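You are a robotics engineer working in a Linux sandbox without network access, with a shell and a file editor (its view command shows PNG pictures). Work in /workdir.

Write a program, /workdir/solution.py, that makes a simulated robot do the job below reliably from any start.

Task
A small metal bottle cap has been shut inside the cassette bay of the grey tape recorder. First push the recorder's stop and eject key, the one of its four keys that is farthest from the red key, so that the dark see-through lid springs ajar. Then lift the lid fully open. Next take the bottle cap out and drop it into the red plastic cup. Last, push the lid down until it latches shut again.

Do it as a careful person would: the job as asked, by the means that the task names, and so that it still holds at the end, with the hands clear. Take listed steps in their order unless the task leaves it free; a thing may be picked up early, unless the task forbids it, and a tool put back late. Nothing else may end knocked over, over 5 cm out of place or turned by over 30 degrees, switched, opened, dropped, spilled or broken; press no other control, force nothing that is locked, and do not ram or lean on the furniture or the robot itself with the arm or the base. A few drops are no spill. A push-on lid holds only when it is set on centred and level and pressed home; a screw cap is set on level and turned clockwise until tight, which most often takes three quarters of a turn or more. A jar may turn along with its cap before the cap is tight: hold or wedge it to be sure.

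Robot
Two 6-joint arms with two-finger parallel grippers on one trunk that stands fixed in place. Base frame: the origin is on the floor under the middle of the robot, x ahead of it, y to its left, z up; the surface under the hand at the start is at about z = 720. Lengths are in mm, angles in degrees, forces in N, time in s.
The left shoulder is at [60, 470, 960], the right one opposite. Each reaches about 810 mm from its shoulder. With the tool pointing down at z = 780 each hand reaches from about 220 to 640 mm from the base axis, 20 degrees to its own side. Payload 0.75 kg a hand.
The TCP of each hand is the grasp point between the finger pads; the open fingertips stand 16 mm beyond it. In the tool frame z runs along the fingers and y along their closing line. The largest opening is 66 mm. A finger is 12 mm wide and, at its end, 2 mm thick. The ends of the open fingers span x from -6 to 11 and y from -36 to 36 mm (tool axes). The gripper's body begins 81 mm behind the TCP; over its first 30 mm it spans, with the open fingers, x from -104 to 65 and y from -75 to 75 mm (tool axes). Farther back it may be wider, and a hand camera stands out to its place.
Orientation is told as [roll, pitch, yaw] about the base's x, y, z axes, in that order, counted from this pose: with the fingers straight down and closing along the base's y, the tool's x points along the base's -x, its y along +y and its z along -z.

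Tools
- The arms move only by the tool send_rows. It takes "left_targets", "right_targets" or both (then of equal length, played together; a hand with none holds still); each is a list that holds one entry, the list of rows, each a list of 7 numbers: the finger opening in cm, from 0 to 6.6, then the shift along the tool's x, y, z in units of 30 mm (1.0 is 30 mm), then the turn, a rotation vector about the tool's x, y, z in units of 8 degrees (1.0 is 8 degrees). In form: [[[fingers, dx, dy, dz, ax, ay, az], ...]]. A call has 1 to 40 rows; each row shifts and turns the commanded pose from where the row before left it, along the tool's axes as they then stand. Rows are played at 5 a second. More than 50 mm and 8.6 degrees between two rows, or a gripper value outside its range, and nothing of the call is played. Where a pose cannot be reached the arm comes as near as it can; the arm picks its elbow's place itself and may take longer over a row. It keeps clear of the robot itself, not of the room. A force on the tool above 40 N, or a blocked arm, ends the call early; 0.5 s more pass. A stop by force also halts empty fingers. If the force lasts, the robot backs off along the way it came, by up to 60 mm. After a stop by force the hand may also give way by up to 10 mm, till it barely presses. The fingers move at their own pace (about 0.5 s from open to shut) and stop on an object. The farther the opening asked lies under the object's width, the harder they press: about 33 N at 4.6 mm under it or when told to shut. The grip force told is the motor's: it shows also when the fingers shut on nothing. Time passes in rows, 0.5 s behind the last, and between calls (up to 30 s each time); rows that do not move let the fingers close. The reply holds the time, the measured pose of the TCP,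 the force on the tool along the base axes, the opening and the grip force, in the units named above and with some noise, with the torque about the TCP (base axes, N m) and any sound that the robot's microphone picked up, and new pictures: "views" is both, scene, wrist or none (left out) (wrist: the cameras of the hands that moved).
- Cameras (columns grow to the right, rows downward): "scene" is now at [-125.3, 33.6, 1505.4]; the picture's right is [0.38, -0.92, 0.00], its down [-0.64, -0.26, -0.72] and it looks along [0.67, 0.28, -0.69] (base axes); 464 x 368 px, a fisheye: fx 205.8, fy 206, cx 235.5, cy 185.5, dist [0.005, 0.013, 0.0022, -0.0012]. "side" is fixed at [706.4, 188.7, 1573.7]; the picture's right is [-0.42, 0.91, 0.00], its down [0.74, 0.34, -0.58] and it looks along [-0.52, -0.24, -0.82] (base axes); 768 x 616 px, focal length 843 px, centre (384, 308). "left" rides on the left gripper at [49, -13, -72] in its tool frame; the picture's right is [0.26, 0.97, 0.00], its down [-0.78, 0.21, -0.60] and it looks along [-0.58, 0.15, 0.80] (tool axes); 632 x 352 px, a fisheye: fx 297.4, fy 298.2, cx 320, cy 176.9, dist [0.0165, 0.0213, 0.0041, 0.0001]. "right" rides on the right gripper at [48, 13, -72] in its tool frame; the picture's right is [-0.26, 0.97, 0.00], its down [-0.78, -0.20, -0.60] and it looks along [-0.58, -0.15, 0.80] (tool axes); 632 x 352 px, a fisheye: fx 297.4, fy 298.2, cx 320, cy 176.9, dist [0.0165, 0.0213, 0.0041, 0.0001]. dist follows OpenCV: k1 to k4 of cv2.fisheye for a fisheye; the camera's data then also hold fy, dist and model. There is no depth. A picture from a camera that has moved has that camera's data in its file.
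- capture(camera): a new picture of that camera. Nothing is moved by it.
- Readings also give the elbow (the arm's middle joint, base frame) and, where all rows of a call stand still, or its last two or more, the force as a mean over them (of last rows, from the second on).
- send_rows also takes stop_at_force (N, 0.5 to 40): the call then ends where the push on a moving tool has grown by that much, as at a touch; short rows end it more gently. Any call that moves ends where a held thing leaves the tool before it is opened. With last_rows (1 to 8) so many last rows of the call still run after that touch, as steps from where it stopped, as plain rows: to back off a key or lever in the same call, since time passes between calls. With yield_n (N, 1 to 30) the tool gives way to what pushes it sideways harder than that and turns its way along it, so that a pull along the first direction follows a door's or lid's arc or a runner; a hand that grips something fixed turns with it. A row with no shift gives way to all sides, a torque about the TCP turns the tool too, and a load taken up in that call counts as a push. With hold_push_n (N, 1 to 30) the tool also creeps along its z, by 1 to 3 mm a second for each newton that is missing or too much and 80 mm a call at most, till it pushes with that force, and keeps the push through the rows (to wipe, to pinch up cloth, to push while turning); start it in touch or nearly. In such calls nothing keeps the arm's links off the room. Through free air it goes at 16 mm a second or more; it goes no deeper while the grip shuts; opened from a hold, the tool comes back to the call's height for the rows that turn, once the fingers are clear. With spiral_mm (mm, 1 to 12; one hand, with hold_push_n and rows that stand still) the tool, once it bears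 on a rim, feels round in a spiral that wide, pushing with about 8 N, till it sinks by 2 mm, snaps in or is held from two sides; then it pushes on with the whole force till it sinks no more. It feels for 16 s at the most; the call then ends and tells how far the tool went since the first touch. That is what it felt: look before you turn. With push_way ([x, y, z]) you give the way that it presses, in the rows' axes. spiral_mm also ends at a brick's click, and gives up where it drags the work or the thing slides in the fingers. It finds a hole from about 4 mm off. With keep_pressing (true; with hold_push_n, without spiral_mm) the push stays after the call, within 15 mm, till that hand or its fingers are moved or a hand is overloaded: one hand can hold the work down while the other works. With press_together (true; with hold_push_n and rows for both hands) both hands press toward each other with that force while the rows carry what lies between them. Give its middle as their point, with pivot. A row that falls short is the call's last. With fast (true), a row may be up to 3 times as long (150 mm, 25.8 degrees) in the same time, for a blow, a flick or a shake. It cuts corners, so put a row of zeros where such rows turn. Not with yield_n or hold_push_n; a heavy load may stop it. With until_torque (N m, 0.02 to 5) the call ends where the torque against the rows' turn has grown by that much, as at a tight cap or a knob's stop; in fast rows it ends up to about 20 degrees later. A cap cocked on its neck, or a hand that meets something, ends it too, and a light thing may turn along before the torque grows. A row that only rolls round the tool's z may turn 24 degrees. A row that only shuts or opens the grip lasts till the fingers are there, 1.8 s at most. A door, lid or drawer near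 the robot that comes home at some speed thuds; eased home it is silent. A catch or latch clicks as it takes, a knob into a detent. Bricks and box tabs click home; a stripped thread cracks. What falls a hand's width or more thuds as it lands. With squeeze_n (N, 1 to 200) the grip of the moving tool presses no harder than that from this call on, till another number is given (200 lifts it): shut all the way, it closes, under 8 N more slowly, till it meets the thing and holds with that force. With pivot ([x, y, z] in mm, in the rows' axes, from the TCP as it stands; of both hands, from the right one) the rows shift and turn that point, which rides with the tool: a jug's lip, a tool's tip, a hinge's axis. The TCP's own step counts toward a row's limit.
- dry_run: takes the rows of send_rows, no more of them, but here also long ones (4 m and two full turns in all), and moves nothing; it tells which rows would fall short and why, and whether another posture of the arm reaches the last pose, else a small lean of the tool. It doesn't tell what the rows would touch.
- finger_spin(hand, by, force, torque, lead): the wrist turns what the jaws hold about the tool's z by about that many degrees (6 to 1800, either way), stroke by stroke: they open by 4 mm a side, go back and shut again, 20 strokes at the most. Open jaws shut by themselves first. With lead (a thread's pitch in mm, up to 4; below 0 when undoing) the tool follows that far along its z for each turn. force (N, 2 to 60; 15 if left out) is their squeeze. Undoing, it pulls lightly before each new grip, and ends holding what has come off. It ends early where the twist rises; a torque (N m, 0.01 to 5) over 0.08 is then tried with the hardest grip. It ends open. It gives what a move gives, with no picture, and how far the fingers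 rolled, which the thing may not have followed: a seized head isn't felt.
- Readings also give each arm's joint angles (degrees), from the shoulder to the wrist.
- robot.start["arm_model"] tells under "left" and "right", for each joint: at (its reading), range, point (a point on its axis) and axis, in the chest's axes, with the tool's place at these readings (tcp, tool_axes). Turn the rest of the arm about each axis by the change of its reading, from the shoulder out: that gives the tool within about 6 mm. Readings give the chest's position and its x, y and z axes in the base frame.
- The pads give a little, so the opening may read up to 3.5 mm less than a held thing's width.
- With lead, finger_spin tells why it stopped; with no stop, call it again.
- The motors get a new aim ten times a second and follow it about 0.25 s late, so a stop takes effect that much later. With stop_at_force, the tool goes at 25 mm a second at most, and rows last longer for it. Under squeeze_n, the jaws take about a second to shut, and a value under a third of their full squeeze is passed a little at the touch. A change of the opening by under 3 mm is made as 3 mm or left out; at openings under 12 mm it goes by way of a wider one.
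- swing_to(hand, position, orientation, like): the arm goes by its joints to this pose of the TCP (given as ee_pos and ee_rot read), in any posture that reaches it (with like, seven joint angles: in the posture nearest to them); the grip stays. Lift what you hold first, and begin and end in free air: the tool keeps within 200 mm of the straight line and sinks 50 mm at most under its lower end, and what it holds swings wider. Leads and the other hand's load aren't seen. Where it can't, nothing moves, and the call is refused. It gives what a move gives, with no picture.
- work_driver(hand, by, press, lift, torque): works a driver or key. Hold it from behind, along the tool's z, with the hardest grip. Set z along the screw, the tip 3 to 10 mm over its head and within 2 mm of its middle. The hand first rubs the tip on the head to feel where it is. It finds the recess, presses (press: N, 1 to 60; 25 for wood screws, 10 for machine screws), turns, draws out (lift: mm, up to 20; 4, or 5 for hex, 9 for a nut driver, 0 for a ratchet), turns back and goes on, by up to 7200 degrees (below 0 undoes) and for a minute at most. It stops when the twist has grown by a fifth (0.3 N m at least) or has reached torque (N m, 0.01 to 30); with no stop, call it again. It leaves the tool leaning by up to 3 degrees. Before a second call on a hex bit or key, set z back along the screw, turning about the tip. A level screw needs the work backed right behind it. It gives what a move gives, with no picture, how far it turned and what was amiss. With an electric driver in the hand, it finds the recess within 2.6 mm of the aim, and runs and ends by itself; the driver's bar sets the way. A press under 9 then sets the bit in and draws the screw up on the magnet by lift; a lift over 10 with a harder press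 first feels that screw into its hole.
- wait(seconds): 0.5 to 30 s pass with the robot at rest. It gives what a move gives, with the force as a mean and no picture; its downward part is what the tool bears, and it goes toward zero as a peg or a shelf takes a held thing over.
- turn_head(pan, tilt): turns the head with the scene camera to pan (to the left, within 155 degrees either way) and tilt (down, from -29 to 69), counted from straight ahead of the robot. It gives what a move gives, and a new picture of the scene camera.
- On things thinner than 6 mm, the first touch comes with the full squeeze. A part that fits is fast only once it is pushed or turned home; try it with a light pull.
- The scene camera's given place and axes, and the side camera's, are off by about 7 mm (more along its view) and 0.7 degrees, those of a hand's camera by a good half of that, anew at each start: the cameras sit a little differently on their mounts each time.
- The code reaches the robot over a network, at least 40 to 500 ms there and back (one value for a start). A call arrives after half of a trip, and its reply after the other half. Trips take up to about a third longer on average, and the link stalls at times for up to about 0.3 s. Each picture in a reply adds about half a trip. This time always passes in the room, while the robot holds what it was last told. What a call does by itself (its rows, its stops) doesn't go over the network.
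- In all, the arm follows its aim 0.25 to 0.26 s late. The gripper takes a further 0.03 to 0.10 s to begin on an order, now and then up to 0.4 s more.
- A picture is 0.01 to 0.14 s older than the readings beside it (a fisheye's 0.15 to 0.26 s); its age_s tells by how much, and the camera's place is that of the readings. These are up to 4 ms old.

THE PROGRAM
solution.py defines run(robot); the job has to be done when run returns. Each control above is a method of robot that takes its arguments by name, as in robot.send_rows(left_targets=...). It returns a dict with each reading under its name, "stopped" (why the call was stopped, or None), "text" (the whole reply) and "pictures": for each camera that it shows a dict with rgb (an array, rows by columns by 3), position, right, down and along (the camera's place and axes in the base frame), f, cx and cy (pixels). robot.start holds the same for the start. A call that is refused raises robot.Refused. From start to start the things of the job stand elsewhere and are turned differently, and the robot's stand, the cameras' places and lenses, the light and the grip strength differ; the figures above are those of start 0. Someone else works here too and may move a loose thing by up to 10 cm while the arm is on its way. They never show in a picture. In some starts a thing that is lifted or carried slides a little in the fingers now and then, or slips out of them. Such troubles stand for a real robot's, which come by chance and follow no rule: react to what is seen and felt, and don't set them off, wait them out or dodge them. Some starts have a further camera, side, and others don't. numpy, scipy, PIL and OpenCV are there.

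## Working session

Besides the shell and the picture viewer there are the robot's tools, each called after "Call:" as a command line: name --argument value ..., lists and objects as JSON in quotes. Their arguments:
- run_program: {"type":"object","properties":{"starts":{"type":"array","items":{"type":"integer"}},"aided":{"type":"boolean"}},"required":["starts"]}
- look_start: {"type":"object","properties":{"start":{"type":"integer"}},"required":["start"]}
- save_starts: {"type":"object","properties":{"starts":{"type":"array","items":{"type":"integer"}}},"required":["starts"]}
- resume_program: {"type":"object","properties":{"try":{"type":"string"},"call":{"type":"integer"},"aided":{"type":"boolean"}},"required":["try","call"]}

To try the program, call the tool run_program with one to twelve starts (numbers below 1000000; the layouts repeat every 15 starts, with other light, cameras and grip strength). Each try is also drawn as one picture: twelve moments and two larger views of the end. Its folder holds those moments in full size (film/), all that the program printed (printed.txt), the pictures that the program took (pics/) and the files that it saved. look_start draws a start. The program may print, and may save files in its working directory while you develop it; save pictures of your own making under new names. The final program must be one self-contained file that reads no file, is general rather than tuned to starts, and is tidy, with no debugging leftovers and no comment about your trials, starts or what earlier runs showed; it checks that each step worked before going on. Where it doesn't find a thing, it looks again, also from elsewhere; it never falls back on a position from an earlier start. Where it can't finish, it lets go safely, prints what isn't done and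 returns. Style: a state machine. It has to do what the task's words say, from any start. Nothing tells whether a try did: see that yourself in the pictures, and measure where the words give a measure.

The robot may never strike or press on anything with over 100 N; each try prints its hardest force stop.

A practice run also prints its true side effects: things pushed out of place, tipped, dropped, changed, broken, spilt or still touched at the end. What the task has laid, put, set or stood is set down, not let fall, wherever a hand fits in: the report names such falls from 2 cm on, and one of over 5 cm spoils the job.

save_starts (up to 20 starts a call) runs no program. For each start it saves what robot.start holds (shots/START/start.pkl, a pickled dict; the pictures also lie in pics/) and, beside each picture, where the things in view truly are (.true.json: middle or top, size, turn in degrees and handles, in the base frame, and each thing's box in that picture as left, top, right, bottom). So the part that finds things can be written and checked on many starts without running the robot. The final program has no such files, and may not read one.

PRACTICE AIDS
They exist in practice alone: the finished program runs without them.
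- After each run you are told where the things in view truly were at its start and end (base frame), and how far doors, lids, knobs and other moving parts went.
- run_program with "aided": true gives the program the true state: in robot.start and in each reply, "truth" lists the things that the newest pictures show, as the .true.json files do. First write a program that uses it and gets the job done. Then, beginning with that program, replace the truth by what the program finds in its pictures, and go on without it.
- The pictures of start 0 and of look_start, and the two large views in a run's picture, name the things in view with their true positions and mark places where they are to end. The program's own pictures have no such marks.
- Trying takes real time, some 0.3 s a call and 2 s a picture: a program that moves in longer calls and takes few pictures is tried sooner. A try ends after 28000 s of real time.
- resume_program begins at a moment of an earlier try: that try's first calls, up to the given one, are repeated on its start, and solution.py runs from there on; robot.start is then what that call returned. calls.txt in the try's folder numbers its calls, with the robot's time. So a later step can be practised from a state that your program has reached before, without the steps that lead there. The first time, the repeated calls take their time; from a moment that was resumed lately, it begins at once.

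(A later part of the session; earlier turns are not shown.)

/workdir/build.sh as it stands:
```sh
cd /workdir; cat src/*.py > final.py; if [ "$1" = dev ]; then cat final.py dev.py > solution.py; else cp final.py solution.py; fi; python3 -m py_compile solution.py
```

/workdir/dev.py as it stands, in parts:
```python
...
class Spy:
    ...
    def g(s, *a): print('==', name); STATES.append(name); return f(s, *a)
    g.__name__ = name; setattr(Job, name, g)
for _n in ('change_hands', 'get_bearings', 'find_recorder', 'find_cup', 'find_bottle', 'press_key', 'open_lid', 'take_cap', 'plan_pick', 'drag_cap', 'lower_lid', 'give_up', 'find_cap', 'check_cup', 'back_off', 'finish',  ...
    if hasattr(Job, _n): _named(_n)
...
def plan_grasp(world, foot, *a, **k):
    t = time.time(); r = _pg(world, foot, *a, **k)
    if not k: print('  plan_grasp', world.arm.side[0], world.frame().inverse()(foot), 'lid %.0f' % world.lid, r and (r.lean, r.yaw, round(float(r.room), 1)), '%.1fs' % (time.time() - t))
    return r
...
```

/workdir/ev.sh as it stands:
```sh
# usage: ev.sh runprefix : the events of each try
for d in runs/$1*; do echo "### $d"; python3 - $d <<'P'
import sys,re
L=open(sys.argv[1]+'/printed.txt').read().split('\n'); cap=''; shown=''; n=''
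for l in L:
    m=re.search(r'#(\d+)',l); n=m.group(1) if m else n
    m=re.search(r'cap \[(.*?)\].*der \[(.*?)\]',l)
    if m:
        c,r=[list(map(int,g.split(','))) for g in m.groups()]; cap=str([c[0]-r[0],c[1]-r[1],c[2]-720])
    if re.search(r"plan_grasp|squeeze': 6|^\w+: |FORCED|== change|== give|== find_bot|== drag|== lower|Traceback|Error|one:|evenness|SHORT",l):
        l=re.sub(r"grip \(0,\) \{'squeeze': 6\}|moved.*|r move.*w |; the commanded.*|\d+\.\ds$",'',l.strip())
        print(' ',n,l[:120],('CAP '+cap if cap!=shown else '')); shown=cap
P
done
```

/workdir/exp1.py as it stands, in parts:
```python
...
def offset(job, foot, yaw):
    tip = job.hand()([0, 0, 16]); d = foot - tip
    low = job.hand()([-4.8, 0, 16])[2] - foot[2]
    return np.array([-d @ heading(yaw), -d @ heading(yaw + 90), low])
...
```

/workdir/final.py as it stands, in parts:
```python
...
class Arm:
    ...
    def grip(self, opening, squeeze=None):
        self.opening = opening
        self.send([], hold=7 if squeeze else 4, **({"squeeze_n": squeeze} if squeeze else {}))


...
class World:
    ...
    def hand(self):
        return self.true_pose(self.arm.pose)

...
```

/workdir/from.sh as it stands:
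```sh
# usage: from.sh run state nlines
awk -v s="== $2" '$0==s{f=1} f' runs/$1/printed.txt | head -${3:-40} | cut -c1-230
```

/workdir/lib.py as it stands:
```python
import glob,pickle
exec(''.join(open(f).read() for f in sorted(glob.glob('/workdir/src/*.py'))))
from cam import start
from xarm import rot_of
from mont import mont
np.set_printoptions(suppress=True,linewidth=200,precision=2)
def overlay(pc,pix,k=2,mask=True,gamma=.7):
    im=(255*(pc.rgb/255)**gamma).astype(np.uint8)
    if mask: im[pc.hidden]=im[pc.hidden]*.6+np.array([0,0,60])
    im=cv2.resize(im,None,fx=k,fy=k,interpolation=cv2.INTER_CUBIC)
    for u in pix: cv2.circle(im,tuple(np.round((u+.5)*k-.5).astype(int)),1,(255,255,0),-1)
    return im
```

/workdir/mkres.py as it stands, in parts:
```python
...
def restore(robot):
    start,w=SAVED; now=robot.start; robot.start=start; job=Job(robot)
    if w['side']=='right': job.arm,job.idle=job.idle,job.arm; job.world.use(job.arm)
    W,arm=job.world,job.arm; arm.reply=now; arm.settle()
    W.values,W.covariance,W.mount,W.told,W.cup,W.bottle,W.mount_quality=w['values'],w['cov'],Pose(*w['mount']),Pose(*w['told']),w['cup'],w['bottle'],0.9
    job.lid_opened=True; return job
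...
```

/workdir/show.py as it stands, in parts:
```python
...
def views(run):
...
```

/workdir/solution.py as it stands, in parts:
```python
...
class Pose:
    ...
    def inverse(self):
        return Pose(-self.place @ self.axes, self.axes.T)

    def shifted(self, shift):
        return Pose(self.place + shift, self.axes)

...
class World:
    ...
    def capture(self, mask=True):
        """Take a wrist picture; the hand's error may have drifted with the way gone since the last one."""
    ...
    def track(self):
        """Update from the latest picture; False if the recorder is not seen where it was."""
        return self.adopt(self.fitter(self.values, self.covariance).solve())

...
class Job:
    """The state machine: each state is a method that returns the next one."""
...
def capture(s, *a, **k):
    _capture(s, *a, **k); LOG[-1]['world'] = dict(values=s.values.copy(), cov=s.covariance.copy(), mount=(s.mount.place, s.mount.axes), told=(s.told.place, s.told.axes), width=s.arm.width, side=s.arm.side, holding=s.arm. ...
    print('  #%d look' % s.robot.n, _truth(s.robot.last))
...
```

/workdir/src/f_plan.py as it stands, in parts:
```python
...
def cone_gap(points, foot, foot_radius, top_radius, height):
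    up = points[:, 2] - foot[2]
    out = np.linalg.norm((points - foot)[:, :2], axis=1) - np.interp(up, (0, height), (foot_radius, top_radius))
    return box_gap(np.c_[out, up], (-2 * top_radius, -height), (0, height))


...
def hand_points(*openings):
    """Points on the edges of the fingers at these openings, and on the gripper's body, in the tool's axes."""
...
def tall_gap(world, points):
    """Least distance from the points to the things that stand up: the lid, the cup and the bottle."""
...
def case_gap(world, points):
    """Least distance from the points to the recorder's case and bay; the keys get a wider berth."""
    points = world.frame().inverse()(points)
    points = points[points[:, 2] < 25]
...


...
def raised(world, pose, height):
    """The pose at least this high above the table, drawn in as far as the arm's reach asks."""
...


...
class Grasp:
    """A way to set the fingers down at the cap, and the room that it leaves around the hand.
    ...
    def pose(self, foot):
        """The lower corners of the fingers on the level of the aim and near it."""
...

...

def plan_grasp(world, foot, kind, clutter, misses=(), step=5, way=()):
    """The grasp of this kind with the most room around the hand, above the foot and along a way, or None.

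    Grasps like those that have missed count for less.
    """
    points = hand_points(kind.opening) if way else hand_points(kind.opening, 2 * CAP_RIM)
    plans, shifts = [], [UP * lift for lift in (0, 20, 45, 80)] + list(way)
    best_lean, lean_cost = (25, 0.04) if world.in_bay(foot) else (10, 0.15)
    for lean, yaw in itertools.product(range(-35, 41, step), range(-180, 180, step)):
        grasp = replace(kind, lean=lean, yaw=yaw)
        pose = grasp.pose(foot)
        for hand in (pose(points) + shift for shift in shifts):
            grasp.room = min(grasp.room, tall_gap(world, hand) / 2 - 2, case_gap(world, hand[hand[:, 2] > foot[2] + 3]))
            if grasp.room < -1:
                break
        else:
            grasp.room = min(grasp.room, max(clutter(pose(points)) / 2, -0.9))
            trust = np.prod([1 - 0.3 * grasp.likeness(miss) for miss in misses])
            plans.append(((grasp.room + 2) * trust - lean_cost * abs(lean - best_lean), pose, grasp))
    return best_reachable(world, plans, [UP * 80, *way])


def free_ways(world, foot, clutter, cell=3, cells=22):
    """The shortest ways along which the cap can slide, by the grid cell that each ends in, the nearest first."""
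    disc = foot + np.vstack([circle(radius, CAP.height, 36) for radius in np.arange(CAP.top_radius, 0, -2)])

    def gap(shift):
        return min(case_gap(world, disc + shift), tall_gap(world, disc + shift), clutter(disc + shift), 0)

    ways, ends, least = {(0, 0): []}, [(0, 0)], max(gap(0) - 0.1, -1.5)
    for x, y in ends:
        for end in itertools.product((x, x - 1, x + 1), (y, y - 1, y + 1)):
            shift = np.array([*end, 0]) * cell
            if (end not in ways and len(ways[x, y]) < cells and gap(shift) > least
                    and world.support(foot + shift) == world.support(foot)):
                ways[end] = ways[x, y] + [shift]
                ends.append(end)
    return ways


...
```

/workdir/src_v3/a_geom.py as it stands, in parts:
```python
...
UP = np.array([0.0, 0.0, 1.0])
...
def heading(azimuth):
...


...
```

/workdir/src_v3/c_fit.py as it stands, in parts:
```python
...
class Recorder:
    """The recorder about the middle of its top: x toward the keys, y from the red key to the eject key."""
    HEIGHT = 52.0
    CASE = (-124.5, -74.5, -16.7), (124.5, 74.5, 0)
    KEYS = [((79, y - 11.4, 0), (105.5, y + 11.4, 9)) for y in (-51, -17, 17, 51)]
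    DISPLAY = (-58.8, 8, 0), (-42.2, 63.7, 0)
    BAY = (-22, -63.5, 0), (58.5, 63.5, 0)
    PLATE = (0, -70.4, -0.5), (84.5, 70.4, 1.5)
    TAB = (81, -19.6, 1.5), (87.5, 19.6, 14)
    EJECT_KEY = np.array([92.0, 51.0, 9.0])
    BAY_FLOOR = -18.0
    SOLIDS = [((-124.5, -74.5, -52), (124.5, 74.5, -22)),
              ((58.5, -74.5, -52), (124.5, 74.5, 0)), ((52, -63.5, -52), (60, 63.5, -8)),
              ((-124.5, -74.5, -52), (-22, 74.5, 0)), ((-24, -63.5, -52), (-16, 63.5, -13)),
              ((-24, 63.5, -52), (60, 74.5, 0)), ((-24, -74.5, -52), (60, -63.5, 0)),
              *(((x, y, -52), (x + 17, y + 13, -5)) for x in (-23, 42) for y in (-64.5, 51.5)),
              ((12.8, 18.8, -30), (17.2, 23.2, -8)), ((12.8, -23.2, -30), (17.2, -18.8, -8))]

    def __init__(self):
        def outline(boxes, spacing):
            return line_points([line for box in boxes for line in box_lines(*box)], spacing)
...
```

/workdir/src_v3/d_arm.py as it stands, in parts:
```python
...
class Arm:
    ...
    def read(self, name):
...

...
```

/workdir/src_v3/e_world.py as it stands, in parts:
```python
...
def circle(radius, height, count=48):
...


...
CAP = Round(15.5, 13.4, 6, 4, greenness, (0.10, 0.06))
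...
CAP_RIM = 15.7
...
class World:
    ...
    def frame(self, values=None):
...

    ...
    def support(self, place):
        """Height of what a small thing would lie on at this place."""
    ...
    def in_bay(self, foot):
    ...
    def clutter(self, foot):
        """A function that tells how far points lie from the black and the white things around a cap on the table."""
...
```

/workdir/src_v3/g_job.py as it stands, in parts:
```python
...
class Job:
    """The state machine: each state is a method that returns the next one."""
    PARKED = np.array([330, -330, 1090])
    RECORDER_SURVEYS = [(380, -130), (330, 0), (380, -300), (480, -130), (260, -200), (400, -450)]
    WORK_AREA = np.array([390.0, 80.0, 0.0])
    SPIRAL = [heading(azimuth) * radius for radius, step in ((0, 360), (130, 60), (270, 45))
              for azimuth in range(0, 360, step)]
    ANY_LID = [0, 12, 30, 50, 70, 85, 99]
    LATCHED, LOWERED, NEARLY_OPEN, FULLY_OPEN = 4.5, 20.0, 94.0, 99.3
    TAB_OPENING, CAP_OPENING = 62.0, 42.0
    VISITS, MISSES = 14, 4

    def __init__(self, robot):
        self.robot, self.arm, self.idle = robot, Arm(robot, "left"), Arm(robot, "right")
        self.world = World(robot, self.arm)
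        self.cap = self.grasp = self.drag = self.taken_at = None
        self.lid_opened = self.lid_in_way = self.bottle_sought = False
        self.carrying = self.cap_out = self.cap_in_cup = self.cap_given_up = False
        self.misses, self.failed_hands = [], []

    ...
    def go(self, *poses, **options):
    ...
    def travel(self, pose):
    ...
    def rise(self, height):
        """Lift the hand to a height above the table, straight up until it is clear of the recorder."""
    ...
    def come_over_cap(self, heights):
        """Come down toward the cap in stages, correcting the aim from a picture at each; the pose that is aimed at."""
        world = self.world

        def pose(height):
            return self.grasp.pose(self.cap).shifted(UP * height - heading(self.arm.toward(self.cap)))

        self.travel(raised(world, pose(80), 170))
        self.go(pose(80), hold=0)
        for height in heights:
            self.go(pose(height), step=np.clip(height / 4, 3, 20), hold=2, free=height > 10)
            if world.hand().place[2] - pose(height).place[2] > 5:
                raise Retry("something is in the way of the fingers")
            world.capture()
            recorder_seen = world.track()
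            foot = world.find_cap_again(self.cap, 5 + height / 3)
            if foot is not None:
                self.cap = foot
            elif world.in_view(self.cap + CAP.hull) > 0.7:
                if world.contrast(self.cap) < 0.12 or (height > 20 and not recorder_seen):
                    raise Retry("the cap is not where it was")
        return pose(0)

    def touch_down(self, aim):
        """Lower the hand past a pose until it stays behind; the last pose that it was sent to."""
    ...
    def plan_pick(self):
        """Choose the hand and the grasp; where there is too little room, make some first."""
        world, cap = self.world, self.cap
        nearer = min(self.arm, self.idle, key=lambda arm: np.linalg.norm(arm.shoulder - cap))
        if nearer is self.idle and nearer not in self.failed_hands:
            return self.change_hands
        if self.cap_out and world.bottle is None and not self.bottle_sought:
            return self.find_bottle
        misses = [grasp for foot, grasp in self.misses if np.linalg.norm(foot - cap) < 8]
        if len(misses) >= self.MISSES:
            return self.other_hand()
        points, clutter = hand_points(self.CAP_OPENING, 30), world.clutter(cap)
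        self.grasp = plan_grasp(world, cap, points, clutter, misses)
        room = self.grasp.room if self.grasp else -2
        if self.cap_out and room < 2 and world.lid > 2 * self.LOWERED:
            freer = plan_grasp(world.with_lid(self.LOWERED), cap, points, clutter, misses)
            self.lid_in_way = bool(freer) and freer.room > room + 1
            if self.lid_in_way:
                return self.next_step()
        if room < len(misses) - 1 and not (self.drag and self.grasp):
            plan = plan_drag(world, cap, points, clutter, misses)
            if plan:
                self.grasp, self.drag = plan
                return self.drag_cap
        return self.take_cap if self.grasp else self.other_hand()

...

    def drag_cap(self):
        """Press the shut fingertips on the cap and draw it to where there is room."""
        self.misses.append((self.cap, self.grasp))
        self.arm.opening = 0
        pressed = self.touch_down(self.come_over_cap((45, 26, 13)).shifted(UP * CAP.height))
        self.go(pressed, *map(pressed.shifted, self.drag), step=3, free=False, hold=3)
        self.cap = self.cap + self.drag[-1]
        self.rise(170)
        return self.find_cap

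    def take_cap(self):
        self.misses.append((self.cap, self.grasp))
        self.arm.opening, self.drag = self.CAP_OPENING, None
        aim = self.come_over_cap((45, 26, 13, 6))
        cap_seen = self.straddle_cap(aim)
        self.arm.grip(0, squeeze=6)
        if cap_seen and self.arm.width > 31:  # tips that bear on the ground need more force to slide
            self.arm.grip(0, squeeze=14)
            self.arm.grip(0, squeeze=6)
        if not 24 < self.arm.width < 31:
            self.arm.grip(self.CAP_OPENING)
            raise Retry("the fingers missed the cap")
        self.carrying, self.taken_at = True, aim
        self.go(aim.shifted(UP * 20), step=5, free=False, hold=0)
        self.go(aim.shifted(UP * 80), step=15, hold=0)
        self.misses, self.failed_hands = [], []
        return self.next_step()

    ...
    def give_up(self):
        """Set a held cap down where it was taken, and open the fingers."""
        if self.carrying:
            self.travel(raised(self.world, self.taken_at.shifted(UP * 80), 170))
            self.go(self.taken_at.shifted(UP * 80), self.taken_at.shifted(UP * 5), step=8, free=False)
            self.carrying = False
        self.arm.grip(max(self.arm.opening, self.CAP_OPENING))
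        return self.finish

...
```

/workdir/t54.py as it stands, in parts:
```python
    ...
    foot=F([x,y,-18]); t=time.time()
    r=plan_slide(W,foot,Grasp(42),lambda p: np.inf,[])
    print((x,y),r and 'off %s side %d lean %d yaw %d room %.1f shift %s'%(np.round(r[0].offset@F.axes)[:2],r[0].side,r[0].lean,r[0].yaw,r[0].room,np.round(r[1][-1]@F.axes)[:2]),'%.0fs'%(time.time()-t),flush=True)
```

```bash
cd /workdir && cat > t55.py <<'P'
from show import *
import time
run=sys.argv[1]; n=int(sys.argv[2])
for e,W in views(run):
    if e['n']==n: break
F=W.frame(); none=lambda p: np.inf
for x,y in eval(sys.argv[3]):
    foot=F([x,y,-18]); t=time.time(); s=-np.sign(y)
    def beside_cap(points): return 2*cone_gap(points,foot,CAP_RIM,CAP_RIM,6)
    print((x,y),'ends',[(tuple(np.round(w[-1]@F.axes)[:2].astype(int).tolist()),(lambda g:g and round(float(g.room),1))(plan_grasp(W,foot+w[-1],Grasp(42),none,step=15))) for (i,j),w in free_ways(W,foot,none).items() if len(w)>2 and not(i%3 or j%3)])
    for az in (20,30,40,50,130,140,150,160):
        row=''
        for dist in (20,22,24,26):
            d=F.axes@heading(az*s)
            if case_gap(W,foot-d*dist+UP*[[6]])<1: continue
            gs=[plan_grasp(W,foot,Grasp(50,-d*dist,side),beside_cap,(),10,[d*8,d*16,d*24]) for side in (-1,1)]
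            row+=' d%d:'%dist+','.join('%.1f(%d,%d)'%(g.room,g.lean,g.yaw) if g else '-' for g in gs)
        print('   ',az,row,flush=True)
P
python3 t55.py 028_start113 110 "[(13,-47),(24,-47),(30,-42)]" > /tmp/a.txt & cd /workdir; python3 t55.py 028_start113 110 "[(13,47),(18,47),(24,47)]"; wait; cat /tmp/a.txt
```

```text
(13, 47) ends [((0, -9), 2.6), ((-9, -9), -0.3), ((9, 0), None), ((9, -9), None), ((-19, -17), None), ((18, -10), None), ((17, -19), 3.7), ((-19, -26), 0.7), ((26, -28), 4.7), ((-20, -35), 0.5), ((16, -37), 4.1), ((25, -37), 4.8), ((-20, -44), 0.3), ((-11, -45), 2.5), ((16, -46), 2.5), ((25, -46), 4.8), ((7, -45), 1.8), ((-2, -45), 1.3), ((-21, -53), -0.1), ((-12, -54), 2.5), ((15, -55), 3.7), ((24, -55), 5.1), ((-21, -62), -0.5), ((24, -64), 5.0)]
    20 
    30  d20:-,-
    40  d20:-,- d22:-,-
    50  d20:-,-
    130  d20:-0.8(-5,-170),-
    140  d20:-0.9(5,-150),- d22:-0.7(-5,-170),- d24:-,-
    150  d20:-0.9(5,-140),-0.7(15,170) d22:-0.5(5,-140),- d24:-0.3(5,-140),- d26:-0.7(-5,170),-
    160  d20:-0.9(5,-140),-0.9(5,-180) d22:-0.3(5,-140),-0.0(5,-180) d24:-,-1.0(5,-170) d26:-,-
(18, 47) ends [((0, -9), 0.7), ((-9, 0), None), ((-9, -9), -0.3), ((9, 0), None), ((9, -9), None), ((-18, -8), None), ((-19, -17), 0.4), ((18, -10), None), ((17, -19), 3.2), ((17, -28), 4.6), ((-19, -26), 3.2), ((16, -37), 4.6), ((-20, -35), 3.0), ((16, -46), 4.6), ((7, -45), -0.2), ((-20, -44), 2.7), ((-11, -45), -0.8), ((-2, -45), 0.5), ((15, -55), 4.7), ((6, -54), 2.4), ((-21, -53), 2.5), ((-12, -54), 1.4), ((15, -64), 4.6), ((-21, -62), 2.3)]
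    20  d20:-0.9(5,-150),- d22:-0.9(5,-150),- d24:-,-
    30  d20:-0.7(5,-150),-1.0(25,170) d22:-,- d24:-,- d26:-,-
    40  d20:0.1(5,-150),-0.7(-15,-30) d22:-0.7(5,-150),- d24:-,-
    50  d20:-0.5(5,-160),-
    130  d20:-1.0(-5,-180),-
    140  d20:-0.6(-5,170),- d22:-0.5(-5,170),- d24:-1.0(-5,170),-
    150  d20:-0.8(-5,170),- d22:-,- d24:-,- d26:-,-
    160  d20:-,- d22:-,- d24:-,-
(24, 47) ends [((0, -9), None), ((-9, 0), None), ((-9, -9), -0.3), ((9, -9), None), ((8, -18), 3.4), ((-18, -8), -0.6), ((8, -27), 3.9), ((-28, -17), None), ((-28, -26), 1.7), ((7, -36), 3.9), ((-29, -35), 1.5), ((7, -45), 4.2), ((-2, -45), 0.8), ((-11, -45), 1.4), ((-29, -44), 1.3), ((-20, -44), 0.8), ((6, -54), 4.4), ((-21, -53), 1.3), ((-30, -53), 1.1), ((6, -63), 4.3)]
    20  d20:-0.2(15,140),-0.2(15,170) d22:0.4(5,-150),-0.1(5,-170) d24:0.3(5,-150),-0.6(15,-180) d26:-0.9(5,-150),-
    30  d20:-0.2(5,-140),-0.4(15,170) d22:0.4(5,-150),0.0(-5,-30) d24:0.9(5,-160),-0.8(-5,-30) d26:-0.2(5,-150),-
    40  d20:0.1(5,-150),-0.9(-5,-40) d22:0.4(5,-160),- d24:0.4(5,-170),-
    50  d20:-0.7(-5,-170),-
    130  d20:-,-
    140  d20:-,- d22:-,-
    150 
    160 
(13, -47) ends [((0, 9), 1.2), ((-9, 9), -0.2), ((9, 0), None), ((9, 9), -0.3), ((-18, 10), None), ((-17, 19), -0.1), ((18, 8), None), ((19, 17), 2.8), ((-17, 28), 2.0), ((19, 26), 4.7), ((-16, 37), 2.2), ((20, 35), 4.6), ((-16, 46), 2.4), ((-7, 45), -0.7), ((20, 44), 5.1), ((11, 45), -0.9), ((2, 45), -0.1), ((-15, 55), 2.6), ((-6, 54), 1.5), ((21, 53), 4.4), ((12, 54), 0.9), ((-15, 64), 2.8), ((21, 62), 4.5)]
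    20 
    30  d20:-,-
    40  d20:-,- d22:-,-
    50  d20:-1.0(-35,0),-1.0(35,170)
    130  d20:-0.4(-15,10),0.3(25,-180)
    140  d20:-0.2(-5,40),0.9(15,-160) d22:0.5(-15,10),0.8(25,-180) d24:-0.1(-15,10),0.8(15,-180)
    150  d20:0.8(-15,40),-0.2(15,-160) d22:1.3(-5,40),1.2(15,-160) d24:0.5(-5,40),1.2(5,-160) d26:-0.6(-5,40),-0.7(15,-160)
    160  d20:-0.9(15,-180),-0.9(25,160) d22:0.9(-5,40),0.6(15,-160) d24:1.0(-5,40),-0.8(15,-160) d26:-0.4(-5,40),-0.0(15,-130)
(24, -47) ends [((0, 9), -0.0), ((-9, 0), None), ((-9, 9), -0.3), ((9, 9), None), ((10, 18), 2.8), ((-18, 1), None), ((-18, 10), 0.2), ((10, 27), 4.2), ((-27, 10), -0.7), ((-26, 19), 0.9), ((11, 36), 4.7), ((-26, 28), 3.0), ((11, 45), 5.1), ((2, 45), 0.2), ((-25, 37), 3.2), ((-7, 45), 0.5), ((12, 54), 4.6), ((3, 54), 2.4), ((-25, 46), 3.0), ((-16, 46), -1.0), ((12, 62), 4.6), ((-24, 55), 3.1)]
    20  d20:-0.0(15,-180),-0.0(15,140) d22:1.0(15,-170),0.8(15,140) d24:-0.5(15,-170),1.8(15,140) d26:-0.8(-25,-30),0.4(15,140)
    30  d20:-0.3(15,-170),-0.0(15,140) d22:0.0(-5,30),0.7(15,150) d24:1.0(-15,30),1.1(25,170) d26:0.0(-25,-10),0.0(25,170)
    40  d20:-0.9(-5,30),-0.0(15,160) d22:0.3(-25,0),0.1(25,170) d24:0.6(-25,0),0.8(25,-180)
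    50  d20:-0.6(-15,0),-0.0(15,170)
    130  d20:-,-
    140  d20:-,- d22:-,-
    150 
    160 
(30, -42) ends [((0, 9), 0.6), ((-9, 0), None), ((1, 18), 4.9), ((-18, 1), None), ((-18, -8), None), ((1, 27), 4.5), ((-27, 1), None), ((-27, 10), 3.7), ((2, 36), 4.8), ((-7, 36), 0.3), ((-36, 11), None), ((-35, 20), 1.3), ((2, 45), 4.3), ((-7, 45), 0.7), ((-16, 37), 0.7), ((-16, 46), -0.0), ((-35, 29), 1.5), ((3, 54), 4.1), ((-25, 37), 0.2), ((-25, 46), -0.0), ((-34, 38), 1.7), ((3, 63), 4.0), ((-34, 47), 1.9), ((-33, 56), 2.1)]
    20  d20:0.2(15,-180),-0.2(15,-160) d22:1.5(15,-180),0.9(15,-160) d24:3.2(15,-180),2.8(15,-160) d26:2.7(15,-180),3.6(15,-170)
    30  d20:0.6(15,-180),-0.0(15,150) d22:1.5(15,-170),0.7(25,150) d24:1.5(15,-170),2.5(15,150) d26:1.9(-15,30),4.0(15,-160)
    40  d20:0.6(15,-170),-0.4(25,150) d22:-0.3(15,-170),1.6(15,150) d24:1.1(-5,30),2.5(15,160) d26:1.3(-5,30),3.5(15,170)
    50  d20:-0.4(15,-170),0.6(15,150) d22:1.1(-15,0),1.6(15,160) d24:1.5(-15,10),2.2(15,-180) d26:0.9(-15,0),1.3(25,-180)
    130 
    140 
    150 
    160  d20:-,- d22:-,-
```

```bash
cd /workdir && python3 - <<'P'
p='src/f_plan.py'; s=open(p).read()
b=s.index('def free_ways')
s=s[:b]+'''def drags(free, cell=3, cells=22):
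    """Shifts of a cap under the shut fingertips, the nearest first; each with its grasp and the hand's way."""
    ways, ends = {(0, 0): []}, [(0, 0)]
    for x, y in ends:
        if len(ways[x, y]) >= 3 and x % 3 == y % 3 == 0:
            yield ways[x, y][-1], [(Grasp(0, UP * CAP.height), ways[x, y])]
        for end in itertools.product((x, x - 1, x + 1), (y, y - 1, y + 1)):
            shift = np.array([*end, 0]) * cell
            if end not in ways and len(ways[x, y]) < cells and free(shift):
                ways[end] = ways[x, y] + [shift]
                ends.append(end)


def pushes(free):
    """Shifts of a cap ahead of one fingertip, the nearest first; each with its grasps and the hand's ways."""
    for length, ahead in itertools.product((9, 15, 21), map(heading, range(0, 360, 10))):
        if all(free(ahead * part) for part in range(3, length + 1, 3)):
            yield ahead * length, [(Grasp(50, -ahead * back, side), [ahead * part for part in range(length + back - 19)])
                                   for back in (22, 25) for side in (-1, 1)]


def plan_slide(world, foot, kind, clutter, misses):
    """A grasp and a way of the hand that slide the cap to where there is room to take it; or None.

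    The bay's floor holds a cap that is pressed on, so there the cap is pushed and not dragged.
    """
    disc = foot + np.vstack([circle(radius, CAP.height, 36) for radius in np.arange(CAP.top_radius, 0, -2)])

    def gap(shift):
        return min(case_gap(world, disc + shift), tall_gap(world, disc + shift), clutter(disc + shift), 0)

    def free(shift):
        return gap(shift) > least and world.support(foot + shift) == world.support(foot)

    def beside_cap(points):
        return 2 * cone_gap(points, foot, CAP_RIM, CAP_RIM, CAP.height)

    best, choice, least = -2.0, None, max(gap(0) - 0.1, -1.5)
    slides, obstacles = (pushes, beside_cap) if world.in_bay(foot) else (drags, clutter)
    for shift, touches in slides(free):
        cost = np.linalg.norm(shift) / 40
        if 2.5 - cost < best:
            continue
        grasp = plan_grasp(world, foot + shift, kind, clutter, step=15)
        for touch, way in touches:
            if grasp and grasp.room > max(best + cost, 0):
                touch = plan_grasp(world, foot, touch, obstacles, misses, way=way[::-3])
                if touch and min(grasp.room, touch.room) - cost > best:
                    best, choice = min(grasp.room, touch.room) - cost, (touch, way)
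    return choice
'''
open(p,'w').write(s)
P
python3 t54.py 028_start113 110 "[(13,-47),(18,-47),(24,-47),(6,-42),(30,-42),(36,-36)]" > /tmp/a.txt & cd /workdir; python3 t54.py 028_start113 110 "[(13,47),(18,47),(24,47),(30,42),(36,36),(24,40)]"; wait; cat /tmp/a.txt
```

```text
(13, 47) off [15. 16.] side -1 lean -10 yaw -175 room -0.2 shift [-7. -8.] 107s
(18, 47) off [15. 16.] side -1 lean -10 yaw -175 room -0.2 shift [-7. -8.] 124s
(24, 47) None 95s
(30, 42) off [-10.  20.] side -1 lean -10 yaw -175 room 0.6 shift [  8. -15.] 110s
Still running in the background as job /tmp/bash_jobs.1000/2a0b3c4ef366 (pid 8226).
```

```bash
cat /tmp/bash_jobs.1000/2a0b3c4ef366/stdout
```

```text
(13, 47) off [15. 16.] side -1 lean -10 yaw -175 room -0.2 shift [-7. -8.] 107s
(18, 47) off [15. 16.] side -1 lean -10 yaw -175 room -0.2 shift [-7. -8.] 124s
(24, 47) None 95s
(30, 42) off [-10.  20.] side -1 lean -10 yaw -175 room 0.6 shift [  8. -15.] 110s
(36, 36) off [-3. 22.] side -1 lean -10 yaw -170 room 1.2 shift [  1. -11.] 175s
(24, 40) off [-18.  17.] side -1 lean 10 yaw -155 room 3.5 shift [ 15. -14.] 90s
(13, -47) off [ 16. -15.] side 1 lean 25 yaw -180 room 1.0 shift [-17.  16.] 88s
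(18, -47) off [ 16. -15.] side 1 lean 15 yaw -170 room 0.2 shift [-12.  12.] 87s
(24, -47) None 88s
(6, -42) off [ 10. -20.] side 1 lean 25 yaw -180 room 1.7 shift [-5. 10.] 82s
(30, -42) off [ -9. -20.] side 1 lean 25 yaw -180 room 0.9 shift [ 7. 16.] 134s
(36, -36) off [ -1. -22.] side -1 lean 10 yaw 40 room 0.5 shift [ 1. 11.] 163s
```

```bash
cd /workdir && python3 - <<'P'
p='src/f_plan.py'; s=open(p).read()
b=s.index('def drags(')
s=s[:b]+'''def slide_test(world, foot, clutter):
    """A function that tells whether there is room for the cap at some shift from its place."""
    disc = foot + np.vstack([circle(radius, CAP.height, 36) for radius in np.arange(CAP.top_radius, 0, -2)])

    def gap(shift):
        return min(case_gap(world, disc + shift), tall_gap(world, disc + shift), clutter(disc + shift), 0)

    least = max(gap(0) - 0.1, -1.5)
    return lambda shift: gap(shift) > least and world.support(foot + shift) == world.support(foot)


def free_ways(free, cell=3, cells=22):
    """The shortest ways along which the cap can slide, by the grid cell that each ends in, the nearest first."""
    ways, ends = {(0, 0): []}, [(0, 0)]
    for x, y in ends:
        for end in itertools.product((x, x - 1, x + 1), (y, y - 1, y + 1)):
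            shift = np.array([*end, 0]) * cell
            if end not in ways and len(ways[x, y]) < cells and free(shift):
                ways[end] = ways[x, y] + [shift]
                ends.append(end)
    return ways


def plan_drag(world, foot, clutter, misses):
    """A way to press on the cap, and shifts that lead it to where it can be grasped with room to spare; or None."""
    best, choice = -2.0, None
    for (x, y), way in free_ways(slide_test(world, foot, clutter)).items():
        cost = 0.1 * len(way)
        if len(way) < 3 or x % 3 or y % 3 or 2.5 - cost < best:
            continue
        grasp = plan_grasp(world, foot + way[-1], PINCH, clutter, step=15)
        if grasp and grasp.room > max(best + cost, 0.5):
            press = plan_grasp(world, foot, PRESS, clutter, misses, way=way[2::3])
            if press and min(grasp.room, press.room) - cost > best:
                best, choice = min(grasp.room, press.room) - cost, (press, way)
    return choice


def plan_push(world, foot, clutter, misses):
    """A way to set one fingertip behind the cap, and shifts that push it toward the roomy part of the bay; or None."""
    def beside_cap(points):
        return 2 * cone_gap(points, foot, CAP_RIM, CAP_RIM, CAP.height)

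    free, goal, plans = slide_test(world, foot, clutter), world.frame()(Recorder.ROOMY_SPOT) - foot, []
    for ahead in map(heading, range(0, 360, 10)):
        length = len(list(itertools.takewhile(free, np.outer(range(1, 22), ahead))))
        gain = np.linalg.norm(goal) - np.linalg.norm(goal - ahead * length)
        for back, side in itertools.product((20, 23, 26), (-1, 1)) if gain > 1 else ():
            way = list(np.linspace(0, ahead * (length + back - 19), 4)[1:])
            push = plan_grasp(world, foot, Grasp(50, -ahead * back, side), beside_cap, misses, 10, way)
            if push and push.room > -0.8:
                plans.append((min(push.room, 3) + gain / 6, (push, way)))
    return max(plans, key=lambda plan: plan[0])[1] if plans else None
'''
s=s.replace('''def plan_grasp(world, foot, kind''','''PINCH, PRESS = Grasp(42), Grasp(0, UP * CAP.height)


def plan_grasp(world, foot, kind''')
s=s.replace('hand_points(kind.opening, 2 * CAP_RIM)','hand_points(kind.opening, 30)')
open(p,'w').write(s)
p='src/c_fit.py'; s=open(p).read()
s=s.replace("    BAY_FLOOR = -18.0\n","    BAY_FLOOR = -18.0\n    ROOMY_SPOT = (33, 0, BAY_FLOOR)\n"); open(p,'w').write(s)
P
sed -i 's/plan_slide(W,foot,Grasp(42),/plan_push(W,foot,/' t54.py
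python3 t54.py 028_start113 110 "[(13,-47),(18,-47),(24,-47),(6,-42),(30,-42),(36,-36),(16,-39),(18,0)]" > /tmp/a.txt & cd /workdir; python3 t54.py 028_start113 110 "[(13,47),(18,47),(24,47),(30,42),(36,36),(24,40),(5,38),(6,0)]"; wait; cat /tmp/a.txt
```

```text
(13, 47) off [-20.  -3.] side 1 lean 15 yaw -170 room -0.4 shift [17.  2.] 61s
(18, 47) off [-12.  16.] side -1 lean 5 yaw -170 room -0.5 shift [ 13. -18.] 66s
(24, 47) off [-17.  16.] side -1 lean 5 yaw -170 room 0.2 shift [ 18. -16.] 75s
(30, 42) off [-24.  10.] side -1 lean 15 yaw 150 room 2.9 shift [15. -6.] 69s
(36, 36) off [-3. 23.] side -1 lean -15 yaw 170 room 1.9 shift [  3. -25.] 76s
(24, 40) off [-16.  21.] side -1 lean 5 yaw -180 room 1.3 shift [ 17. -22.] 87s
(5, 38) off [ 5. 22.] side -1 lean 5 yaw -170 room 2.3 shift [-2. -9.] 68s
(6, 0) off [ -8. -18.] side -1 lean 25 yaw 160 room 2.9 shift [3. 7.] 62s
(13, -47) off [-11. -17.] side 1 lean 25 yaw -180 room -0.7 shift [ 8. 12.] 62s
(18, -47) off [-14. -15.] side 1 lean 15 yaw 170 room -0.2 shift [15. 16.] 67s
(24, -47) off [-26.  -3.] side 1 lean 15 yaw 150 room 3.2 shift [13.  2.] 66s
(6, -42) off [ 14. -18.] side 1 lean 25 yaw -180 room 2.9 shift [-15.  20.] 62s
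(30, -42) off [ -4. -20.] side -1 lean -15 yaw 0 room 1.6 shift [ 5. 21.] 74s
(36, -36) off [ -9. -21.] side 1 lean 15 yaw 170 room 3.1 shift [ 4. 10.] 77s
(16, -39) off [-20. -11.] side 1 lean 25 yaw 150 room 1.1 shift [22. 11.] 71s
(18, 0) off [-18. -14.] side -1 lean 15 yaw -180 room 3.1 shift [20. 15.] 56s
```

```bash
cd /workdir && python3 - <<'P'
p='src/f_plan.py'; s=open(p).read()
s=s.replace("min(push.room, 3) + gain / 6","min(push.room, 2) + gain / 5"); open(p,'w').write(s)
p='src/g_job.py'; s=open(p).read()
def rep(a,b,n=1):
    global s
    assert s.count(a)==n,(a,s.count(a)); s=s.replace(a,b)
rep("    TAB_OPENING, CAP_OPENING = 62.0, 42.0\n","    TAB_OPENING = 62.0\n")
rep("self.cap = self.grasp = self.drag = self.taken_at = None","self.cap = self.grasp = self.slide = self.taken_at = None")
rep('''        points, clutter = hand_points(self.CAP_OPENING, 30), world.clutter(cap)
        self.grasp = plan_grasp(world, cap, points, clutter, misses)
''','''        clutter = world.clutter(cap)
        self.grasp = plan_grasp(world, cap, PINCH, clutter, misses)
''')
rep("cap, points, clutter, misses)\n            self.lid_in_way","cap, PINCH, clutter, misses)\n            self.lid_in_way")
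rep('''not (self.drag and self.grasp):
            plan = plan_drag(world, cap, points, clutter, misses)
            if plan:
                self.grasp, self.drag = plan
                return self.drag_cap
''','''not (self.slide and self.grasp):
            plan = (plan_push if world.in_bay(cap) else plan_drag)(world, cap, clutter, misses)
            if plan:
                self.grasp, self.slide = plan
                return self.slide_cap
''')
a=s.index("    def drag_cap"); b=s.index("    def take_cap")
s=s[:a]+'''    def slide_cap(self):
        """Slide the cap to where there is room; the bay's floor holds a cap that is pressed, so there it is pushed."""
        self.misses.append((self.cap, self.grasp))
        down = self.touch_down(self.come_over_cap((40, 21, 9)))
        self.go(down, *map(down.shifted, self.slide), step=3, free=False, hold=3)
        self.cap = self.cap + self.slide[-1]
        self.rise(170)
        return self.find_cap

'''+s[b:]
rep("        self.arm.opening, self.drag = self.CAP_OPENING, None\n","        self.slide = None\n")
rep("            self.arm.grip(self.CAP_OPENING)\n","            self.arm.grip(PINCH.opening)\n")
rep("max(self.arm.opening, self.CAP_OPENING)","max(self.arm.opening, PINCH.opening)")
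rep('''        self.travel(raised(world, pose(80), 170))
''','''        self.arm.opening = self.grasp.opening
        self.travel(raised(world, pose(80), 170))
''')
open(p,'w').write(s)
p='dev.py'; s=open(p).read()
s=s.replace("'drag_cap'","'slide_cap'")
s=s.replace("    if not k: print('  plan_grasp'","    if not k and a[0] is PINCH: print('  plan_grasp'")
s+='''
_pp = plan_push
def plan_push(world, *a):
    t = time.time(); r = _pp(world, *a); print('  plan_grasp push', r and (r[0].offset[:2], r[0].side, r[0].lean, r[0].yaw, round(float(r[0].room), 1), r[1][-1][:2]), '%.1fs' % (time.time() - t)); return r
'''
open(p,'w').write(s)
P
sed -i 's/== drag/== slide/' ev.sh
cat > exp4.py <<'P'
def _run(robot):
    job=restore(robot); job.taken_at=job.world.hand(); first=job.change_hands; job.arm.opening=66
    def start():
        job.change_hands=first; return job.find_cap
    job.change_hands=start
    job.drop_cap=lambda: None
    job.run()
P
sh build.sh dev; python3 mkres.py 028_start113 110 >> solution.py; cat exp4.py >> solution.py; python3 -m py_compile solution.py; awk 'length>120{print FILENAME": "FNR}' final.py
```

```text
(no output)
```

Call:
resume_program --try "028_start113" --call 109 --aided true

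```text
start 113: the program ran to its end; ended at 613 s after 86 calls; force stops 0; side effects: crown cap is still touched; picture: runs/030_start113/film.png
truly, at the start (base frame, mm): tape stop and eject button middle [532.0, -79.0, 777.0], slid to -0.0 (shut 0.0, open 4.0); cassette lid middle [466.0, -130.0, 775.0], turned to -0.0 degrees (shut 0.0, open 100.0); plastic cup middle [331.0, 91.0, 770.0], turned -102.0 degrees; lid middle [320.0, 220.0, 930.0], turned 90.0 degrees; water bottle middle [320.0, 220.0, 826.0], turned 90.0 degrees; recorder plug middle [310.0, -10.0, 754.0], turned 90.0 degrees; recorder cord middle [426.0, 2.0, 733.0]; tape recorder middle [440.0, -130.0, 746.0], turned 90.0 degrees; tape rewind button middle [532.0, -113.0, 777.0], slid to -0.0 (shut 0.0, open 4.0); tape play button middle [532.0, -147.0, 777.0], slid to -0.0 (shut 0.0, open 4.0); headphones middle [466.0, -385.0, 758.0], turned -90.0 degrees; tape record button middle [532.0, -181.0, 777.0], slid to -0.0 (shut 0.0, open 4.0); record cleaning mat middle [600.0, 135.0, 721.0], turned 90.0 degrees; flight case plug middle [310.0, -500.0, 754.0], turned 90.0 degrees
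truly, at the end (base frame, mm): tape stop and eject button middle [531.0, -81.0, 777.0], slid to -0.0 (shut 0.0, open 4.0); cassette lid middle [410.0, -131.0, 820.0], turned to 100.0 degrees (shut 0.0, open 100.0); bottle cap middle [435.0, -159.0, 838.0], turned -139.0 degrees; plastic cup middle [331.0, 91.0, 770.0], turned -102.0 degrees; tape recorder middle [439.0, -131.0, 746.0], turned 90.0 degrees; tape play button middle [531.0, -149.0, 777.0], slid to -0.0 (shut 0.0, open 4.0); tape record button middle [531.0, -183.0, 777.0], slid to -0.0 (shut 0.0, open 4.0); tape rewind button middle [531.0, -115.0, 777.0], slid to -0.0 (shut 0.0, open 4.0); recorder cord middle [425.0, 2.0, 733.0]; lid middle [320.0, 220.0, 930.0], turned 90.0 degrees; recorder plug middle [310.0, -10.0, 754.0], turned 90.0 degrees; headphones middle [466.0, -385.0, 758.0], turned -90.0 degrees; cassette middle [665.0, -250.0, 725.0], turned 107.0 degrees; cassette middle [690.0, -110.0, 725.0], turned 81.0 degrees; water bottle middle [320.0, 220.0, 826.0], turned 90.0 degrees; sponge middle [680.0, -400.0, 736.0]
truly, parts that move: tape stop and eject button slides from 0 (shut) to 4 (open) mm: -0 at the start, -0 to -0 on the way, -0 at the end; cassette lid turns from 0 (shut) to 100 (open) degrees: -0 at the start, -0 to 100 on the way, 100 at the end; tape rewind button slides from 0 (shut) to 4 (open) mm: -0 at the start, -0 to -0 on the way, -0 at the end; tape play button slides from 0 (shut) to 4 (open) mm: -0 at the start, -0 to -0 on the way, -0 at the end; tape record button slides from 0 (shut) to 4 (open) mm: -0 at the start, -0 to -0 on the way, -0 at the end
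                                                                                                                                                                                                                                                                                                                                                                                                                                                                                                                                                                                                                                                                                                                                                                                                                                                                                                                                                                                                                                                                                                                                                                                                                                                                                                                                                                                                                                                                                                                                                                                                                                                                                                                                                                                                                                                                                                                                                                                                                                                                                                                                                                                                                                                                                                                                                                                                                                             
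find_cap plan_pick slide_cap find_cap plan_pick take_cap back_off get_bearings find_recorder find_cap plan_pick slide_cap find_cap plan_pick take_cap
```

```bash
cd /workdir && sh ev.sh 030_; sh from.sh 030_start113 slide_cap 22 | cut -c1-120
```

```text
### runs/030_start113
  7 plan_grasp r [ 11.7 -48.3 -18. ] lid 101 None  CAP [13, -47, 37]
  7 plan_grasp push (array([ 15.3, -12.9]), 1, 25, -170, 0.2, array([-16.9,  14.1]))  
  7 == slide_cap 
  25 plan_grasp r [  0.1 -29.1 -18. ] lid 100 (25, -170, 2.3)  CAP [0, -29, 37]
  39 #39  w 5.8 F 7.5  
  40 take_cap: the fingers missed the cap 
  53 plan_grasp r [  3.2 -40.9 -18. ] lid 100 None  CAP [3, -42, 42]
  53 plan_grasp push (array([  6.8, -18.8]), -1, -25, 10, 2.0, array([-7.5, 20.7]))  
  53 == slide_cap 
  70 plan_grasp r [ -0.6 -26.8 -18. ] lid 100 (25, 175, 1.3)  CAP [-1, -28, 37]
  84 #84  w 29.4 F 6.1  
  86 Not done: the cap is not in the cup and the lid is not latched. 
== slide_cap
  #9 t359 r move [ 465.3 -225.7  890.4] err [-1.  -0.9 -1. ] w 51.8   
  #10 t361 r move [ 478.  -217.9  851. ] err [-0.  -0.6  1. ] w 51.8   
  #11 t363 r move [ 478.  -217.9  811. ] err [-0.   0.9 -1.2] w 51.8   
  #12 look  LID 100.0 cap [452, -177, 757] cup [331, 91, 770] der [439, -130, 746]
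     fit True [ 443.1 -126.7  772.4    1.   100.5   10.2    2.7   -1.3   -1.9    0.1    5.4] n 259 q 0.61
  #13 t367 r move [ 467.8 -213.4  792.8] err [1.9 0.6 3.6] w 51.8   
  #14 look  LID 100.0 cap [452, -177, 757] cup [331, 91, 770] der [439, -130, 746]
     fit True [ 443.1 -126.7  772.4    0.9  100.4    9.9    2.4   -1.3   -1.9    0.4    5.6] n 208 q 0.59
  #15 t371 r move [ 467.7 -213.1  781. ] err [-0.5 -0.5 -1.7] w 51.8   
  #16 look  LID 100.0 cap [452, -177, 757] cup [331, 91, 770] der [439, -130, 746]
     fit True [ 443.  -126.7  772.4    0.8  100.4   10.1    2.    -0.    -2.     0.6    5.8] n 178 q 0.58
  #17 t375 r move [ 467.6 -212.7  769.2] err [ 2.5 -1.1  3.9] w 51.3   
  #18 t378 r move [ 450.7 -198.6  769.2] err [2.3 0.1 4.5] w 51.5   
  #19 t380 r move [ 453.  -198.5  830.4] err [-0.8  2.3  0.7] w 51.8   
  #20 t382 r move [ 452.2 -196.2  890.4] err [-0.2  1.   0.3] w 51.8   
== find_cap
  #21 t386 r move [ 454.1 -157.5  917.9] err [ 0.5 -0.5 -0.9] w 65.8   
  #22 look  LID 100.0 cap [439, -159, 757] cup [331, 91, 770] der [439, -130, 746]
     fit True [ 443.1 -127.1  772.4    0.2  100.3    2.4   -2.1   -1.8   -3.4   -1.5    4.3] n 301 q 0.69
  caps
  plan_view [ 438.2 -159.1  720.4] (350, 130) lean 30 turned -162 eye [  0.   0. 350.] 0.7s
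```

```bash
cd /workdir && cat > exp5.py <<'P'

# ---- experiment: the cap is let go over the ends of the bay
DROPS = [NDROPS]; Job.VISITS = 25
_drop = Job.drop_cap
def drop_cap(self):
    if DROPS[0] <= 0 or self.arm.side != 'right': return _drop(self)
    DROPS[0] -= 1; world, arm = self.world, self.arm
    rng = np.random.default_rng(int(arm.robot.start['right_ee_pos'][0] * 10) + DROPS[0])
    foot = world.frame()([rng.uniform(14, 26), 45 * (-1) ** DROPS[0], -18])
    g = plan_grasp(world, foot + UP * 22, PINCH, lambda p: np.inf, step=10)
    if g is None: print('FORCED none'); return self.drop_cap
    pose = g.pose(foot + UP * 22)
    self.travel(raised(world, pose.shifted(UP * 70), 170)); self.go(pose.shifted(UP * 70), hold=2); world.capture(); world.track()
    self.go(pose, step=8, hold=2); arm.grip(40); self.carrying = False; self.cap = foot; print('FORCED DROP at', world.frame().inverse()(foot))
    self.rise(170)
    return self.find_cap
drop_cap.__name__ = 'drop_cap'; Job.drop_cap = drop_cap
P
sh build.sh dev; sed 's/NDROPS/2/' exp5.py >> solution.py; python3 -m py_compile solution.py
```

```text
(no output)
```

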